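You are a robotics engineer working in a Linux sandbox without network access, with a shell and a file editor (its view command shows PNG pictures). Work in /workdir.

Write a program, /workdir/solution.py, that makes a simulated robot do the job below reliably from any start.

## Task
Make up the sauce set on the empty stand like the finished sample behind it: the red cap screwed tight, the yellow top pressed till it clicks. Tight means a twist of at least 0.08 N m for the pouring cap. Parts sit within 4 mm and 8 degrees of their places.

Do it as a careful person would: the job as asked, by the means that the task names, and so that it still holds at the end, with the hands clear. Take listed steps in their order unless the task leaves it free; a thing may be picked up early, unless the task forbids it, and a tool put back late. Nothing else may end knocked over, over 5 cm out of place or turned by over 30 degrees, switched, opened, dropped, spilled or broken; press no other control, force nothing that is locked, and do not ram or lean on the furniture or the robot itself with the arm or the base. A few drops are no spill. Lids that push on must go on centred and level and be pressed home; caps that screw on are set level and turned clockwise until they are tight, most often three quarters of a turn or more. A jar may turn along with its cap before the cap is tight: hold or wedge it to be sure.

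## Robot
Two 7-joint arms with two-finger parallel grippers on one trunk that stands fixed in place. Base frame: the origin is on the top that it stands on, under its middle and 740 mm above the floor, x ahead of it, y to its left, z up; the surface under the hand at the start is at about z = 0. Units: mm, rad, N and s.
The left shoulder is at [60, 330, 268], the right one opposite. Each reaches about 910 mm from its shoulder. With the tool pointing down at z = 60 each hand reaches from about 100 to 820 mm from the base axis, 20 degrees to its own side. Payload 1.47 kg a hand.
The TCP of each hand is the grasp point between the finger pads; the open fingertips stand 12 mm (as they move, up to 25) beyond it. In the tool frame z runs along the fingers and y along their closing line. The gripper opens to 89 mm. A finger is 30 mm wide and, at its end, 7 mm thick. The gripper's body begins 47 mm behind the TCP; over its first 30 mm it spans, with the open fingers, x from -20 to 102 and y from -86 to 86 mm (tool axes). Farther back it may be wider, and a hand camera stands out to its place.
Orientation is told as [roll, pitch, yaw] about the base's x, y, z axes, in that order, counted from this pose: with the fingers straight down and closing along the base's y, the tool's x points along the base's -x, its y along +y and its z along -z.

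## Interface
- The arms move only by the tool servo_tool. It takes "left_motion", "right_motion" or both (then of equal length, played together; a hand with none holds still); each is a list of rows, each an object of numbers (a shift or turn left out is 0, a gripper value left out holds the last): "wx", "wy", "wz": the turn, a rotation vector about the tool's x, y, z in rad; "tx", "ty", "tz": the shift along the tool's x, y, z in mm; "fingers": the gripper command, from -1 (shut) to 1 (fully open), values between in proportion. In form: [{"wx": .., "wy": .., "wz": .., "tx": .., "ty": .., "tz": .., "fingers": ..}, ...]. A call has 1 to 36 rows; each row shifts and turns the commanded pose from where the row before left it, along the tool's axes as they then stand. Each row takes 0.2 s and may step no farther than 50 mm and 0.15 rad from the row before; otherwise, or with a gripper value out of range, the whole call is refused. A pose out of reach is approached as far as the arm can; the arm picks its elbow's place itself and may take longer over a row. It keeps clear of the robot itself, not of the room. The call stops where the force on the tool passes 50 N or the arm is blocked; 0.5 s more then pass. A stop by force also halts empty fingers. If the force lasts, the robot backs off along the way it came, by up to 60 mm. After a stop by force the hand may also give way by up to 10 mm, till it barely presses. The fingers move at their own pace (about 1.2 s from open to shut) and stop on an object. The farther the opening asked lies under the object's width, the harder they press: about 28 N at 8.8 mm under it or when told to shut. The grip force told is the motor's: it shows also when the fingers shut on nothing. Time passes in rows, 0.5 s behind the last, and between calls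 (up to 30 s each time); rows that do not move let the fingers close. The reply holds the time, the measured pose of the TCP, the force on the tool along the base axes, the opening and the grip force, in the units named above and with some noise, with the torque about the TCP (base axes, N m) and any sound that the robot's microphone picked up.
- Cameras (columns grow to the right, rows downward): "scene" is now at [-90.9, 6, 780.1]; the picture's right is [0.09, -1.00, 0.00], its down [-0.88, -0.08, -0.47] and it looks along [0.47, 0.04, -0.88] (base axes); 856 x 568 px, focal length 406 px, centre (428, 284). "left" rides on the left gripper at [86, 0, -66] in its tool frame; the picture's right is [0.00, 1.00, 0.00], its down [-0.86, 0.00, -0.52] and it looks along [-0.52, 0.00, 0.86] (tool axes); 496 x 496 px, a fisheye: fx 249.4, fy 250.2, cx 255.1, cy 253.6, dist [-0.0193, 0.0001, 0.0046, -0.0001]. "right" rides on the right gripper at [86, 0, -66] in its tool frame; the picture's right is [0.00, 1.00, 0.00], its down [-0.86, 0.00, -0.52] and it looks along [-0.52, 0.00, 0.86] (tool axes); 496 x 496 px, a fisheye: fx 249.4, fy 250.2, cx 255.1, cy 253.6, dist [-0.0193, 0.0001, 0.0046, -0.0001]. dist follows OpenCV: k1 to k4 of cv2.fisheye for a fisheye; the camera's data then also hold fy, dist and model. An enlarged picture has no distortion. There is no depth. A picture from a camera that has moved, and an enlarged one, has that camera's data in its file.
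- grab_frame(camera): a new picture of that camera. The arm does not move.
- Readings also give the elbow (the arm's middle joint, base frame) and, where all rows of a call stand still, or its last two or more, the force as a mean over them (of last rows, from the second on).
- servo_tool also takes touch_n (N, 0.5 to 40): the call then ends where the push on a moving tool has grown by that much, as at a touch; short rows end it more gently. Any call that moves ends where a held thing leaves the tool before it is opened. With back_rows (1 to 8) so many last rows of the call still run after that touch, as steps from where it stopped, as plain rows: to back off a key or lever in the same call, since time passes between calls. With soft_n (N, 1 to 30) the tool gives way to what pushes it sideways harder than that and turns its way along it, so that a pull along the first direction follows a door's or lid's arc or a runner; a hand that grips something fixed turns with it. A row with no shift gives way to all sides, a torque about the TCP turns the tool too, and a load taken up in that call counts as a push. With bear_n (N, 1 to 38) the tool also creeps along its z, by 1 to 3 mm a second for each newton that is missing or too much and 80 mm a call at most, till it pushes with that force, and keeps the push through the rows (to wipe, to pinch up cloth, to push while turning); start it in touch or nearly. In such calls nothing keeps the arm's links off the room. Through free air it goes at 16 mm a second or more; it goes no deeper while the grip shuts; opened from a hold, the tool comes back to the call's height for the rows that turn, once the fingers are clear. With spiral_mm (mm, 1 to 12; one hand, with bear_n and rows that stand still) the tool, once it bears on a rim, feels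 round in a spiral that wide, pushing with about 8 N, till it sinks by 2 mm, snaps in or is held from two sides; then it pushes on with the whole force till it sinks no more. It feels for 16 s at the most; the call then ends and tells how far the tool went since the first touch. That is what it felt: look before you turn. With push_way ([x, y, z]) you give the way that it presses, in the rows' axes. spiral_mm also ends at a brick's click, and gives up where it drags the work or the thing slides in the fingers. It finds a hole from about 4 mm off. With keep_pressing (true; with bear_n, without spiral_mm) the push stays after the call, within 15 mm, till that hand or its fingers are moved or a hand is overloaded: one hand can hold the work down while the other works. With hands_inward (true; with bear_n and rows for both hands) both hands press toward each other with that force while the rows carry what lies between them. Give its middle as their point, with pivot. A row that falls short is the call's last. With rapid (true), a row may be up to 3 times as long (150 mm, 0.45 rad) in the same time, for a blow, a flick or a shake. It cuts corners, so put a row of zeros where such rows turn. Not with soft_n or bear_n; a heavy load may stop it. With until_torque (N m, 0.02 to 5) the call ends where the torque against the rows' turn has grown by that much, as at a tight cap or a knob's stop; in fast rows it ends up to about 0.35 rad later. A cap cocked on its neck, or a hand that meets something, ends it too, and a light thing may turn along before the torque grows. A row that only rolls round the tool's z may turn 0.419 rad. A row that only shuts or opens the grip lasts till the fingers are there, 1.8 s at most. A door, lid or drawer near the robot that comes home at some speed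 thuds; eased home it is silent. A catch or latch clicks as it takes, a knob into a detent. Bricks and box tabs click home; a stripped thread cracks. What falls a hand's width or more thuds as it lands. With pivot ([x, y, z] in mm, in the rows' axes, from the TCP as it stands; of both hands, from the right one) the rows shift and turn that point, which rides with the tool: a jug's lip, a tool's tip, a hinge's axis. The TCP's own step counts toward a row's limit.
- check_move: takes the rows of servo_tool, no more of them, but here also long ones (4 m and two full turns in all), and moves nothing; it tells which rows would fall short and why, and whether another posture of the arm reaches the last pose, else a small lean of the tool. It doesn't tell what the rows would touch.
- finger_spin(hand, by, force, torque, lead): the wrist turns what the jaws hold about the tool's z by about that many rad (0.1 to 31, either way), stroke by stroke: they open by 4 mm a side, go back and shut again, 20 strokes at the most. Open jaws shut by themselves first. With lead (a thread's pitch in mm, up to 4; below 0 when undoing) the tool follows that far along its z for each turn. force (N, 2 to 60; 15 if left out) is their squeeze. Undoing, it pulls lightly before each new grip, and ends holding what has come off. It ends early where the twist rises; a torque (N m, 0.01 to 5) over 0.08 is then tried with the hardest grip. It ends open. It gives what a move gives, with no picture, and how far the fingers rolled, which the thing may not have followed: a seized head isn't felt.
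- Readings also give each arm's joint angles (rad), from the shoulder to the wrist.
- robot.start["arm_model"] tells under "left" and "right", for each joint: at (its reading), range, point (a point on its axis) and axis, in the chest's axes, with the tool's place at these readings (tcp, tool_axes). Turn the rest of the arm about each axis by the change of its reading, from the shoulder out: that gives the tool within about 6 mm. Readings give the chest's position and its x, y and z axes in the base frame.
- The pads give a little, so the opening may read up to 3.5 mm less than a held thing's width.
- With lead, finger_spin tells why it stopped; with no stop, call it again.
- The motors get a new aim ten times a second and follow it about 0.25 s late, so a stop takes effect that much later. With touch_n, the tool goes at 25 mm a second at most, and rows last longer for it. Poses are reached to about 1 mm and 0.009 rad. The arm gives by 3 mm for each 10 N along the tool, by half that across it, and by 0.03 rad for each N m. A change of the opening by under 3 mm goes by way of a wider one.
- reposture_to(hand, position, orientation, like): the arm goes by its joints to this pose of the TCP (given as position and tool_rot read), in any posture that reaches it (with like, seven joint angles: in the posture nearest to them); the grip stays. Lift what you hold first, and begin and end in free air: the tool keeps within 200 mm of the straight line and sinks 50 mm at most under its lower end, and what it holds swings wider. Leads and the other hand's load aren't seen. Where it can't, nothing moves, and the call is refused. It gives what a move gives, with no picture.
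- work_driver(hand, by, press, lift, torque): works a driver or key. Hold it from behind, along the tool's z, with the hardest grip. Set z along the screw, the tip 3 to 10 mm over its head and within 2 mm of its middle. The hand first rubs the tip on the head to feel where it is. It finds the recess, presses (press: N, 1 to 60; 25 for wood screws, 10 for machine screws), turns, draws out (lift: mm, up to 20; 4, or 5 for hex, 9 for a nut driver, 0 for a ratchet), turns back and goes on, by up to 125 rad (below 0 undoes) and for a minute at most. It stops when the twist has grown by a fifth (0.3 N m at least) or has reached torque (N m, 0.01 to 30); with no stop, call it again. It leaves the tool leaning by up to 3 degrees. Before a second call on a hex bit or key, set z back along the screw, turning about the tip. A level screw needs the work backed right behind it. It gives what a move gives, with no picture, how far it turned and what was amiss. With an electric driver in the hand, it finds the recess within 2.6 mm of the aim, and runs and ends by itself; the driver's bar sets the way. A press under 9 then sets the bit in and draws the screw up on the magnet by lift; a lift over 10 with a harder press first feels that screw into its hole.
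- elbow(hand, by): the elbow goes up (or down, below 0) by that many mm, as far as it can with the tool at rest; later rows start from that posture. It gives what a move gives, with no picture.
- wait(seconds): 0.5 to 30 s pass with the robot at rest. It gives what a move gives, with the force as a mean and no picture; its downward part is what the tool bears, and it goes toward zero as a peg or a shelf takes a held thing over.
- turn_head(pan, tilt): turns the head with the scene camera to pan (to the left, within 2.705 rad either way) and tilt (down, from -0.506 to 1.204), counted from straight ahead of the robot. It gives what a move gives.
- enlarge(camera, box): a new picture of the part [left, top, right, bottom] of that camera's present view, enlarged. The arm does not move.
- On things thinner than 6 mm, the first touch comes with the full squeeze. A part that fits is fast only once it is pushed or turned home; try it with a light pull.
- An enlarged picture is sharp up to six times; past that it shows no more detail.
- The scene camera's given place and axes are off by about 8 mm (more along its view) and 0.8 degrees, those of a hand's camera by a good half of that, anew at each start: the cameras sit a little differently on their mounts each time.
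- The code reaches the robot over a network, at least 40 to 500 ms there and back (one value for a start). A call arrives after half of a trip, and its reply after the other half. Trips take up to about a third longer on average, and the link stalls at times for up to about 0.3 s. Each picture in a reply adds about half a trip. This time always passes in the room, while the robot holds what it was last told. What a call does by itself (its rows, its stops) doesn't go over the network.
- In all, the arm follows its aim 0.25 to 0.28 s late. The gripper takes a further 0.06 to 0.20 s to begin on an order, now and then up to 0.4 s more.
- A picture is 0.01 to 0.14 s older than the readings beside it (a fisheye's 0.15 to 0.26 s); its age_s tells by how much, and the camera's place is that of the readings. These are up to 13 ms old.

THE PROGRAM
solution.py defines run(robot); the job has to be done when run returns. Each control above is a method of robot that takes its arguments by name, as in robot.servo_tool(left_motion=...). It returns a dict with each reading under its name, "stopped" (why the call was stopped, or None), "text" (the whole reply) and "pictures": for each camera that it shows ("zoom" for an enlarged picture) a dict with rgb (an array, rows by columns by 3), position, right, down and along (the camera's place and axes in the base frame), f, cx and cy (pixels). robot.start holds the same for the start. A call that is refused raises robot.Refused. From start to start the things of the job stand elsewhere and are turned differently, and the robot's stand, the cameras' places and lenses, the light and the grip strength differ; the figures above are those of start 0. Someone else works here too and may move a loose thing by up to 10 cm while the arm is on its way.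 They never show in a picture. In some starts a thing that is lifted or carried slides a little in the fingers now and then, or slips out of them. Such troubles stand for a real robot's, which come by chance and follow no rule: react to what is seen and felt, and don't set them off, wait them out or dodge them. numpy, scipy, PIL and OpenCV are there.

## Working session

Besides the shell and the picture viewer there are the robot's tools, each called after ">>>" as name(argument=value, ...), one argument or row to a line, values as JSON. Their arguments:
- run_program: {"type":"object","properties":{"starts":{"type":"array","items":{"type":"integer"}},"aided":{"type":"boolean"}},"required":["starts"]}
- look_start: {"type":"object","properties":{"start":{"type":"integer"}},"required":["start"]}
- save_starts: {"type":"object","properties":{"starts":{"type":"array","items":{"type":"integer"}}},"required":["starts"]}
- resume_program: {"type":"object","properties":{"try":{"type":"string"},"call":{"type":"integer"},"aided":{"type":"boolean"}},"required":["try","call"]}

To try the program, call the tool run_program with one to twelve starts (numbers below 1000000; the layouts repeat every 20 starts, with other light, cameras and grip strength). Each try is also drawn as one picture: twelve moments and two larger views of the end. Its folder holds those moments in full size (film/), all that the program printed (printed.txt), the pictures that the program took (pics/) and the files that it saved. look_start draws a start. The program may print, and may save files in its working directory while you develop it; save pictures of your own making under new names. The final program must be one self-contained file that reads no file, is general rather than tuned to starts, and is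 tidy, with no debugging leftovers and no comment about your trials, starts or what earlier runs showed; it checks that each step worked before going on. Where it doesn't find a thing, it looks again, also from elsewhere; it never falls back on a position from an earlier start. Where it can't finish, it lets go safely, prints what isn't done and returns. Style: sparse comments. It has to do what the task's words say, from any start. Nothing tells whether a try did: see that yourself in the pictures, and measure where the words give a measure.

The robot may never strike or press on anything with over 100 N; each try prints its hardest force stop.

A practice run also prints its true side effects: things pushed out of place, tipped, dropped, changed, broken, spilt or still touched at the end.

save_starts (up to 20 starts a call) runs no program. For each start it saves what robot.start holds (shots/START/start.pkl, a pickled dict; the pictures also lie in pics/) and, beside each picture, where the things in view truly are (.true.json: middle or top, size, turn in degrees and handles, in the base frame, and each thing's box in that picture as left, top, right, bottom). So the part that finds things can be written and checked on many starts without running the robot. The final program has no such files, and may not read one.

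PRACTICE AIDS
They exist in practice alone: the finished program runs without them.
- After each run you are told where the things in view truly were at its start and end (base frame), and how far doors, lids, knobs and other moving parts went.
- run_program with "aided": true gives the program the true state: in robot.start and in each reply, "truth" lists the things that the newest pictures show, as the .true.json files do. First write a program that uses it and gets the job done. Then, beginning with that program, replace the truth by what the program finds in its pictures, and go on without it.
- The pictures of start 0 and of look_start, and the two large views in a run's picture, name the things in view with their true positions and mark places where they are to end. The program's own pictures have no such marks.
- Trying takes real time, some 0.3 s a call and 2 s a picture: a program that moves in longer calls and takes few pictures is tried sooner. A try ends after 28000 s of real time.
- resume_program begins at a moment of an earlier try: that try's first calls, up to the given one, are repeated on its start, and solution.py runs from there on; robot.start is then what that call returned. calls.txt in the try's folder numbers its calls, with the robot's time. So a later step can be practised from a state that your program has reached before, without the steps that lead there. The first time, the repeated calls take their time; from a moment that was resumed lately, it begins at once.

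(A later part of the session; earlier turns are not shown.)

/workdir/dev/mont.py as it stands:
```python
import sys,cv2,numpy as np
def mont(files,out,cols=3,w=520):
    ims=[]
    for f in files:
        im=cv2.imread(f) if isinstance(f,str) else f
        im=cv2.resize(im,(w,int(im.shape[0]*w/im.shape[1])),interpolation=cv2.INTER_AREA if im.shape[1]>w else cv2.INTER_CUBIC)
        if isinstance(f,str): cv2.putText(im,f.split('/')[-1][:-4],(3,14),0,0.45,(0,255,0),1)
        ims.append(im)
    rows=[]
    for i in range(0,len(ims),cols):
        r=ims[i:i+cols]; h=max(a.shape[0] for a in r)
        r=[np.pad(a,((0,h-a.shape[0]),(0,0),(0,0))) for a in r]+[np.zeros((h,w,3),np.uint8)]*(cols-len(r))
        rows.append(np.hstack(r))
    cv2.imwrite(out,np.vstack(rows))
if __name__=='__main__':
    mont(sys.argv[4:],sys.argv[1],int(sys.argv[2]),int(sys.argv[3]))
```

View /workdir/dev/m.png

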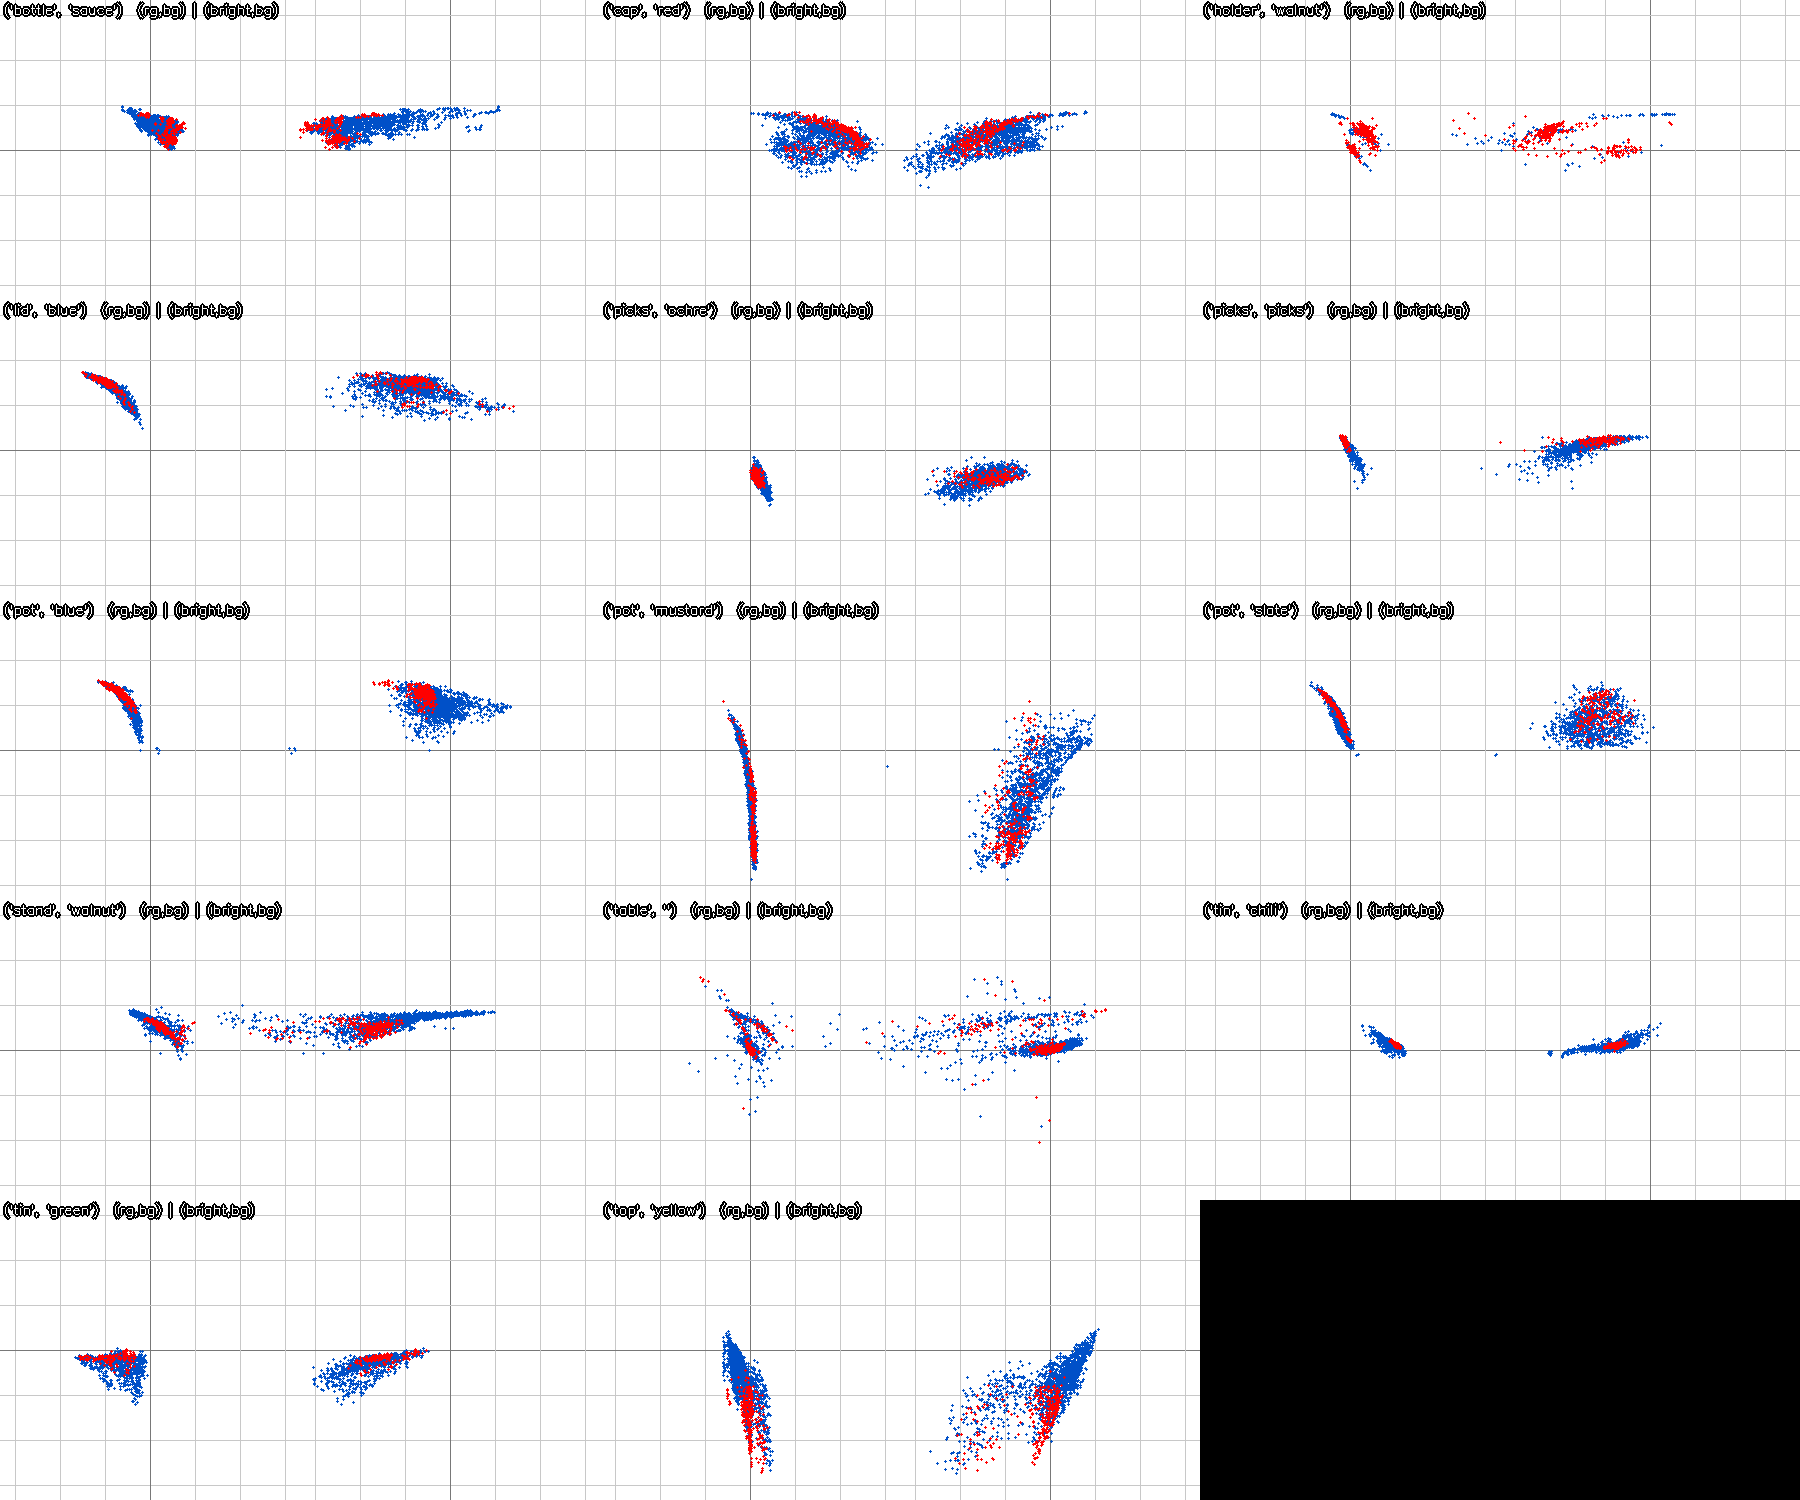

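```bash
cd /workdir && cat dev/e3lib.py dev/e4.py dev/e8.py dev/g2.py; cat runs/007_start0/printed.txt | cut -c1-260 | head -30; cat runs/014_start0/printed.txt | cut -c1-220 | head -70
```

```text
D=np.radians
SX=np.array([340.25,87.19]); SY=D(-83.72)
def loc(u,v): return SX+u*np.array([np.cos(SY),np.sin(SY)])+v*np.array([-np.sin(SY),np.cos(SY)])
def settle(b,h,p,az):
    b.move(h,p,az)
    for i in range(4):
        if np.linalg.norm((b.p(h)-p)[:2])<0.45: break
        b.move(h,p,az)
    print('settled',i,b.p(h)-p)
def pick(b,h,n,az,tz,w):
    c=np.array(b.T[n]['centre'][:2]); z=tz+tip(w)
    b.move(h,[*b.p(h)[:2],220],b.az(h,b.p(h),b.R(h))); b.move(h,[*c,220],az); b.grip(h,min(89,w+22)); b.move(h,[*c,z+60],az); b.zoom(h,b.T[n]['centre'],45,'hover '+n)
    settle(b,h,[*c,z],az); b.grip(h,max(0,w-12)); b.show(h,'grip '+n); b.move(h,[*c,z+40],az); b.show(h,'lifted'); b.zoom(h,b.p(h)+[0,0,-25],45,'held '+n); b.move(h,[*c,220],az); return z
def put(b,h,n,c,az,z,drop,w,rel=True):
    b.move(h,[*c,220],az); settle(b,h,[*c,z+drop+3],az); b.zoom(h,b.p(h)+[0,0,-30],55,'over '+n); b.full(h,'over '+n)
    b.move(h,[*c,z-3],az,step=4,touch_n=4); b.show(h,'down %s to %.1f'%(n,z))
    if rel: b.grip(h,w+12); b.move(h,[*c,z+70],az); b.zoom(h,[*c,z-25],45,'placed '+n); print(b.T[n])
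D=np.radians
def run(robot):
    b=B(robot); h='left'
    def tr(): print('   ',[(b.T[n]['centre'],b.T[n]['yaw'],b.T[n]['tilt']) for n in ('pouring cap','sauce bottle','sauce stand') if n in b.T])
    def look(): b.zoom(h,b.p(h)+[0,0,-25],45); tr()
    p=b.p(h)+[0,0,3]; az=D(110); b.move(h,p,az); p=p+[0,2.2,0]; b.move(h,p,az)
    b.move(h,p-[0,0,22],az,step=3,touch_n=4); b.show(h,'down')
    for k in range(2):
        b.servo(h,[dict(wz=0.25)]*20,bear_n=8,soft_n=2); b.show(h,'turn'); look()
        p=b.p(h)
        b.servo(h,[dict(tz=-2.4)]); b.show(h,'eased')
        b.grip(h,46); b.servo(h,[dict(wz=-0.4)]*12+[dict(wz=-0.2)]); b.show(h,'back'); b.move(h,p,b.az(h,b.p(h),b.R(h))); b.grip(h,22); b.show(h,'shut')
    for i in range(16):
        b.servo(h,[dict(wz=0.1)]*2+[{}]*6,bear_n=25,soft_n=2,keep_pressing=True); b.show(h,'step'); tr()
    look()
    b.grip(h,46); b.move(h,b.p(h)+[0,0,60],b.az(h,b.p(h),b.R(h))); look()
def run(robot):
    b=B(robot); h='left'; g='right'
    def tr(): return [(b.T[n]['centre'][2],b.T[n]['yaw']) for n in ('pouring cap','sauce bottle') if n in b.T]
    def cur(h): return b.az(h,b.p(h),b.R(h))
    def ex(r): return {k:v for k,v in r.items() if not k.startswith(('left_','right_','chest','head','truth','pictures','text','time','stopped')) and 'joints allow' not in k}
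    def st(tag): r=b.r; print(tag,round(np.degrees(cur(g)),1),'Tz',r['right_torque'][2],r['left_torque'][2],'F',r['right_contact_force'],r['left_contact_force'],tr(),(r['stopped'] or '')[:60],ex(r))
    top=b.p(g); az=D(-125); st('begin'); a0=cur(g)
    for k in range(8):
        b.grip(g,22); b.servo(g,[{}]*5); st('shut')
        b.servo(g,[dict(wz=0.04,tz=0.02)]*15,until_torque=0.12); st('turn')
        if b.r['stopped']: break
        b.grip(g,46); b.servo(g,[dict(wz=-0.3)]*2)
    b.servo(g,[{}]*5); st('still'); b.servo(g,[{}]*5); st('still'); b.zoom(h,[316,178,90],40,'tight')
    for i in range(16):
        b.servo(g,[dict(wz=0.03)]+[{}]*5); st('step')
        if abs(b.r['right_torque'][2])>0.7: break
    print(b.r['text'])
    b.zoom(h,[316,178,90],40,'tight'); b.grip(g,46); b.move(g,top+[0,0,140],cur(g)); st('free'); b.move(g,[330,-150,260],D(150)); b.move(g,[330,-300,260],D(30))
    d=np.array([np.cos(az),np.sin(az),0]); b.grip(h,70); b.move(h,b.p(h)-50*d+[0,0,10],az,D(88)); b.move(h,b.p(h)+[0,0,170],az,D(88)); b.move(h,b.p(h),az); b.show(h,'up'); print(b.r['left_joint angles'])
    b.upd(robot.reposture_to(hand=h,position=[380,330,260],orientation=[0,0,-np.pi/2],like=[0,-0.54,0,2.44,0,1.23,1.57]))
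    b.full(h); b.keep('scene',b.upd(robot.grab_frame(camera='scene'))['pictures']['scene'],'s',None); print(b.T['spice tin'])
    z=pick(b,h,'spice tin',D(30),28,36); put(b,h,'spice tin',loc(-24,-16)+[0,.5],D(-83.7),z+10,20,36)
    b.move(h,[330,400,260],D(0)); h='right'
    b.T['shaker top']=dict(centre=[178,-215,7])
    z=pick(b,h,'shaker top',D(30),2,37); put(b,h,'shaker top',np.array(b.T['spice tin']['centre'][:2]),D(-3.7),z+62,10,37,False)
    b.save('e8.pkl')
    for i in range(22):
        b.servo(h,[dict(tz=0.7)]+[{}]*3); b.show(h,'press'); 
        if b.r[h+'_contact_force'][2]>38 or b.r['stopped']: break
    print(b.r['text'])
    b.servo(h,[dict(tz=-3)]*3); b.grip(h,50); b.move(h,b.p(h)+[0,0,60],cur(h)); b.zoom(h,b.T['shaker top']['centre'],45,'pressed'); print(b.T['shaker top'])
    b.move(h,b.p(h)+[0,0,80],cur(h)); b.move(h,[330,-350,260],D(0)); h='left'
    b.T['table number sign']=dict(centre=[261,344,66])
    z=pick(b,h,'table number sign',D(-68),90,6); put(b,h,'table number sign',loc(0,34)+[0,.5],D(-83.7),z+2,20,6)
    b.save('e8.pkl')
import sys; sys.path.insert(0,'dev')
from fit0 import *
from mont import mont
S=pickle.load(open('runs/004_start0/e1.pkl','rb'))
g=np.array([256,100,-92,-24,40,100,-16,25,19,21,15,0,34,24,4.]); x=np.array([340.25,87.19,np.radians(-83.72)])
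P,T=place(*stand(g),x); FIX={}
for h in ('left','right'):
    V=[View(s) for s in S if s['box'] and s['tag']=='stand' and s['hand']==h]
    for v in V: v.c=v.c-.5
    y=np.zeros(6) if h=='right' else np.array([-3,3.5,-3.2,0,0,0])
    for reach in (10,8,5,3,2,2):
        for v in V: v.set(y)
        obs=[v.edges(P,T,reach) for v in V]
        def res(y):
            for v in V: v.set(y)
            return np.concatenate([w*((v.uv(P)-q)*n).sum(1) for v,(q,n,w) in zip(V,obs)])
        y=least_squares(res,y,loss='cauchy',f_scale=0.5,x_scale='jac').x
    print(h,y[:3],np.degrees(y[3:]),np.median(abs(res(y)))); FIX[h]=y
pickle.dump(FIX,open('dev/fix0.pkl','wb'))
out=[]
for i,c,w in ((34,(564,162),32),(34,(564,94),26),(35,(564,30),26),(35,(564,-30),22),(36,(614,70),30)):
    s=S[i]; v=View(s,FIX['left']); v.c=v.c-.5; d=np.array([*c,0])-v.p; d[2]=0; d/=np.linalg.norm(d); e=np.array([d[1],-d[0],0]) if i!=36 else np.array([0,-1,0])
    if i==36: c=(611,70)
    k=1/6; a=np.arange(-w,w,k); z=np.arange(130,20,-k); A,Z=np.meshgrid(a,z)
    q=v.uv(np.array([*c,0])+A[...,None]*e+Z[...,None]*[0,0,1]).astype(np.float32); im=cv2.remap(s['rgb'][:,:,::-1],q[...,0],q[...,1],cv2.INTER_CUBIC)
    for t in range(-30,31,10):
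        if abs(t)<w: xx=int((t+w)/k); im[::4,xx]=(0,255,0); cv2.putText(im,str(t),(xx+2,12),0,.4,(0,255,0))
    for t in range(30,130,10):
        yy=int((130-t)/k); im[yy,::4]=(0,255,0); cv2.putText(im,str(t),(2,yy-2),0,.4,(0,255,0))
    out.append(im); print(v.p)
cv2.imwrite('dev/m.png',np.hstack(out))
shifted 196.8 left [314.4, 179.1, 129.3] [0.0, -0.003, -1.22] F [0.2, -0.1, -0.7] T [0.02, 0.0, 0.03] o 32.9 28.2  {}
down 198.7 left [315.5, 178.8, 119.9] [-0.002, -0.003, -1.222] F [-1.2, -0.3, 0.2] T [-0.05, 0.02, 0.02] o 32.9 27.5 stopped in row 5 (left hand): the force on the tool changed by as much as was asked; the commanded pose now li {}
    [([316.0, 178.0, 107.0], 66.0, 1), ([315.0, 178.0, 54.0], 120.0, 1), ([340.0, 88.0, 15.0], -84.0, 0)]
spiral 216.6 left [316.8, 178.8, 118.9] [0.0, 0.003, -1.224] F [-2.1, 2.6, 7.3] T [0.18, 0.03, 0.0] o 32.9 27.8  {'the left tool went since the first touch': [1.1, -0.1, -0.8]}
g: 60.7
right_grip_force: 0.0
right_joint angles: [-0.003, -0.735, -0.141, 2.559, -0.103, 1.316, -0.079]
right_elbow: [-97.9, -338.6, 518.5]
left joints allow a turn about the tool's z of: [6.283, -1.396]
the left tool went since the first touch: [1.1, -0.1, -0.8]
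chest position: [0.1, -0.0, 267.9]
chest axes: [[1.0, 0.0, 0.0001], [0.0, 1.0, 0.0], [-0.0001, 0.0, 1.0]]
head pan, tilt: [0.087, 1.08]
    [([317.0, 177.0, 107.0], 65.0, 1), ([317.0, 178.0, 54.0], 136.0, 1), ([341.0, 88.0, 15.0], -84.0, 0)]
turn 219.1 left [317.9, 177.6, 118.7] [-0.001, 0.004, -2.056] F [-2.6, 2.5, 9.1] T [0.03, 0.15, -0.01] o 32.9 27.8  {}
    [([317.0, 177.0, 107.0], 18.0, 1), ([317.0, 177.0, 54.0], 135.0, 1), ([341.0, 88.0, 15.0], -84.0, 0)]
turn 221.6 left [318.1, 177.7, 118.0] [0.004, 0.001, -2.887] F [0.0, 1.7, 10.1] T [-0.02, 0.18, 0.01] o 32.9 28.2  {}
    [([317.0, 177.0, 106.0], -30.0, 0), ([317.0, 177.0, 54.0], 135.0, 0), ([341.0, 88.0, 15.0], -84.0, 0)]
turn 224.0 left [318.1, 176.7, 117.6] [0.002, 0.003, 2.553] F [-0.7, 0.2, 10.7] T [-0.07, 0.15, 0.01] o 32.9 27.9  {}
    [([317.0, 177.0, 106.0], -79.0, 0), ([317.0, 177.0, 54.0], 135.0, 0), ([341.0, 88.0, 15.0], -84.0, 0)]
turn 226.5 left [317.6, 176.5, 117.2] [0.003, 0.005, 1.712] F [-3.6, -2.4, 10.1] T [-0.11, 0.22, 0.04] o 32.9 28.6  {}
    [([317.0, 178.0, 105.0], -127.0, 0), ([317.0, 178.0, 53.0], 134.0, 0), ([341.0, 88.0, 15.0], -84.0, 0)]
turn 229.2 left [316.7, 177.0, 116.8] [0.0, 0.003, 0.868] F [-2.7, -1.0, 8.8] T [0.07, 0.25, 0.02] o 32.9 27.9  {}
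    [([317.0, 178.0, 105.0], -175.0, 0), ([317.0, 178.0, 54.0], 134.0, 0), ([341.0, 88.0, 15.0], -84.0, 0)]
turn 231.7 left [317.1, 177.9, 116.4] [0.0, 0.007, 0.028] F [-4.1, 1.1, 10.8] T [0.06, 0.13, 0.01] o 32.9 28.4  {}
    [([318.0, 178.0, 105.0], 137.0, 0), ([318.0, 178.0, 54.0], 134.0, 0), ([342.0, 88.0, 15.0], -84.0, 0)]
begin 235.0 Tz -0.02 0.04 F [1.1, 0.7, 0.4] [0.2, -0.4, 0.0] [(102.0, -147.0), (54.0, 117.0)]  {'2.70 times; it has an f, cx and cy of its own': '', 'arm_model': {'left': {'at': [1.41005, -0.89204, -0.73199, 2.13436, -0.
shut 235.0 Tz 0.02 -0.03 F [-0.6, 0.1, 0.0] [-0.5, 0.4, -0.3] [(102.0, -147.0), (54.0, 117.0)]  {}
turn 200.6 Tz 0.0 0.06 F [0.8, 0.1, -0.5] [0.0, -2.1, 0.5] [(102.0, 178.0), (54.0, 117.0)]  {}
shut 234.8 Tz 0.0 -0.01 F [0.9, -0.8, 0.6] [-0.5, 0.8, 0.3] [(102.0, 178.0), (54.0, 117.0)]  {}
turn 200.8 Tz 0.0 0.02 F [0.0, 2.0, -0.8] [0.7, -1.9, 0.2] [(102.0, 145.0), (54.0, 117.0)]  {}
shut 235.1 Tz 0.05 -0.01 F [-0.4, 1.1, 1.3] [0.4, -0.9, -0.4] [(102.0, 145.0), (54.0, 117.0)]  {}
turn 200.6 Tz -0.01 0.0 F [-0.3, 1.0, -2.2] [1.1, -2.0, 2.0] [(102.0, 110.0), (54.0, 117.0)]  {}
shut 235.3 Tz 0.02 -0.01 F [-1.5, 0.7, 0.8] [1.5, -0.8, -0.2] [(102.0, 110.0), (54.0, 117.0)]  {}
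turn 201.0 Tz 0.09 -0.08 F [-0.4, -0.6, 0.3] [1.6, 0.2, 0.6] [(101.0, 76.0), (54.0, 117.0)]  {}
shut 235.3 Tz -0.02 0.01 F [-1.2, 1.0, 0.2] [0.9, -0.7, 0.5] [(101.0, 76.0), (54.0, 117.0)]  {}
turn 231.3 Tz -0.04 0.05 F [-1.3, 0.5, -0.5] [0.7, -0.8, -0.1] [(101.0, 71.0), (54.0, 117.0)] stopped in row 3 (right hand): the torque grew by the amount {}
still 231.3 Tz -0.07 0.07 F [-0.7, -0.5, 1.0] [0.1, 0.1, 0.0] [(101.0, 71.0), (54.0, 117.0)]  {}
still 231.3 Tz -0.07 0.1 F [0.5, 0.9, -0.4] [-0.8, 0.1, 0.4] [(101.0, 71.0), (54.0, 117.0)]  {}
step 230.1 Tz 0.17 -0.11 F [-0.1, 0.9, -0.5] [0.2, -0.2, 0.2] [(101.0, 70.0), (54.0, 117.0)]  {}
step 228.3 Tz 0.14 -0.15 F [0.3, -0.4, 0.8] [0.4, 0.7, 0.8] [(101.0, 68.0), (54.0, 117.0)]  {}
step 226.6 Tz 0.14 -0.14 F [-0.7, 0.9, 0.8] [-0.3, -1.2, 1.0] [(101.0, 66.0), (54.0, 117.0)]  {}
step 225.0 Tz 0.14 -0.12 F [0.1, 0.5, 0.2] [-0.1, -1.2, 0.5] [(101.0, 65.0), (54.0, 117.0)]  {}
step 223.1 Tz 0.11 -0.1 F [0.4, -0.4, 0.0] [-0.5, 0.0, 0.4] [(101.0, 63.0), (54.0, 117.0)]  {}
step 221.9 Tz 0.46 -0.5 F [-0.2, 0.8, 0.4] [-0.3, -0.7, 0.1] [(101.0, 62.0), (54.0, 116.0)]  {}
step 220.3 Tz 0.42 -0.42 F [-0.5, 2.9, -0.4] [0.8, -1.5, 0.0] [(101.0, 62.0), (54.0, 116.0)]  {}
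step 218.5 Tz 0.41 -0.41 F [-2.0, 1.8, 0.6] [1.5, -1.6, 0.3] [(101.0, 62.0), (54.0, 116.0)]  {}
step 217.0 Tz 0.36 -0.34 F [-1.4, 0.5, -0.3] [1.7, -1.3, 0.8] [(101.0, 62.0), (54.0, 116.0)]  {}
step 214.9 Tz 0.33 -0.32 F [-1.1, -0.2, -0.4] [0.6, -1.3, 0.3] [(101.0, 62.0), (54.0, 116.0)]  {}
step 213.4 Tz 0.33 -0.3 F [-0.9, -0.1, 0.6] [1.3, 0.0, 0.8] [(101.0, 62.0), (54.0, 117.0)]  {}
step 211.3 Tz 0.28 -0.27 F [0.1, 0.2, -0.6] [0.0, -0.7, -0.3] [(101.0, 62.0), (54.0, 117.0)]  {}
step 209.7 Tz 0.26 -0.25 F [-0.2, 0.1, 0.3] [1.0, 0.0, 0.2] [(101.0, 62.0), (54.0, 117.0)]  {}
step 208.1 Tz 0.23 -0.21 F [-1.4, 0.4, 0.5] [1.4, -0.5, 0.3] [(101.0, 62.0), (54.0, 117.0)]  {}
step 206.0 Tz 0.14 -0.15 F [-0.8, -0.4, -0.2] [0.4, 1.0, 1.2] [(101.0, 62.0), (54.0, 117.0)]  {}
step 204.4 Tz 0.16 -0.19 F [-0.3, -0.6, -0.4] [-0.1, -0.3, 1.9] [(101.0, 62.0), (54.0, 117.0)]  {}
time: 355.9
left_position: [320.6, 185.8, 58.9]
left_tool_rot: [-0.108, 1.533, 0.848]
left_contact_force: [-0.1, -0.3, 1.9]
left_mean force: [-0.11, -0.08, 0.96]
left_torque: [0.02, -0.02, -0.19]
left_opening: 46.9
left_grip_force: 28.0
left_joint angles: [0.136, 0.752, -0.295, 2.145, 0.909, 1.854, -3.063]
left_elbow: [297.5, 312.0, 446.9]
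right_position: [315.3, 177.5, 112.7]
right_tool_rot: [0.002, -0.002, 0.426]
right_contact_force: [-0.3, -0.6, -0.4]
right_mean force: [0.03, 0.14, -0.22]
right_torque: [0.01, 0.02, 0.16]
right_opening: 33.9
right_grip_force: 27.8
right_joint angles: [0.154, 0.953, 1.283, 1.719, -0.97, 1.25, -1.885]
right_elbow: [296.5, -240.9, 426.2]
right joints allow a turn about the tool's z of: [5.411, -1.222]
chest position: [0.1, -0.0, 267.9]
chest axes: [[1.0, 0.0, 0.0], [0.0, 1.0, 0.0], [0.0, 0.0, 1.0]]
head pan, tilt: [0.087, 1.08]
free 203.9 Tz -0.01 -0.01 F [0.6, -0.3, 0.7] [-0.8, -1.0, 0.5] [(101.0, 63.0), (54.0, 117.0)]  {}
up 374.2 left [350.5, 227.3, 238.6] [0.0, 0.002, 0.961] F [-0.7, 0.0, 0.2] T [-0.04, 0.0, -0.02] o 69.9 0.1  {}
[0.26, -0.572, 0.066, 2.527, 0.042, 1.187, -1.88]
{'name': 'spice tin', 'centre': [334.0, 389.0, 31.0], 'size': [36.0, 36.0, 61.0], 'yaw': 79.0, 'tilt': 0, 'foot_top_z': [0.0, 61.0]}
settled 2 [0.1  0.4  0.68]
grip spice tin 392.0 left [333.9, 389.3, 53.2] [0.002, 0.007, -2.613] F [-0.3, 0.3, 0.8] T [0.01, 0.02, 0.02] o 36.0 28.1  {}
lifted 393.0 left [332.8, 388.9, 92.6] [-0.002, 0.0, -2.622] F [-0.4, 0.3, -0.7] T [0.0, 0.02, 0.0] o 36.0 28.6  {}
settled 3 [ 0.48 -0.7   0.88]
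down spice tin to 62.2 408.0 left [321.4, 109.0, 63.5] [-0.001, 0.0, 1.684] F [0.2, 0.4, -0.2] T [0.02, 0.04, 0.02] o 35.6 28.4 stopped in row 7 (left hand): the force on the tool changed by as much as was asked; the com
{'name': 'spice tin', 'centre': [321.0, 110.0, 41.0], 'size': [36.0, 36.0, 61.0], 'yaw': -31.0, 'tilt': 0, 'foot_top_z': [10.0, 71.0]}
settled 3 [-1.    1.4  93.96]
grip shaker top 427.9 right [177.0, -213.6, 120.1] [0.0, 0.0, -2.62] F [-0.4, 0.0, -0.1] T [0.02, 0.0, -0.04] o 25.0 0.1  {}
lifted 429.0 right [177.0, -213.6, 120.1] [0.0, 0.0, -2.62] F [0.0, 0.4, 0.3] T [-0.01, 0.01, 0.03] o 25.0 0.2  {'right hand out of reach, approached as far as the arm can': "row 1 (row 1: the arm would meet the robot's 
settled 1 [ 0.2  -0.4   0.36]
down shaker top to 88.1 438.7 right [320.7, 108.9, 96.0] [-0.002, 0.0, 3.079] F [-0.4, 0.3, 0.7] T [0.01, 0.03, 0.0] o 25.0 0.1 stopped in row 4 (right hand): the force on the tool changed by as much as was asked; the co
press 440.4 right [321.7, 108.7, 96.2] [0.0, -0.007, 3.079] F [0.5, 0.4, 1.3] T [0.01, -0.01, -0.04] o 25.0 0.1  {}
press 442.0 right [321.7, 108.8, 96.0] [-0.002, -0.007, 3.079] F [0.8, -0.9, 2.7] T [0.01, 0.0, -0.01] o 25.0 0.3  {}
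press 443.6 right [321.7, 108.8, 96.0] [-0.002, -0.007, 3.079] F [-0.1, -0.4, 2.4] T [0.03, -0.01, 0.04] o 25.0 0.7  {}
```

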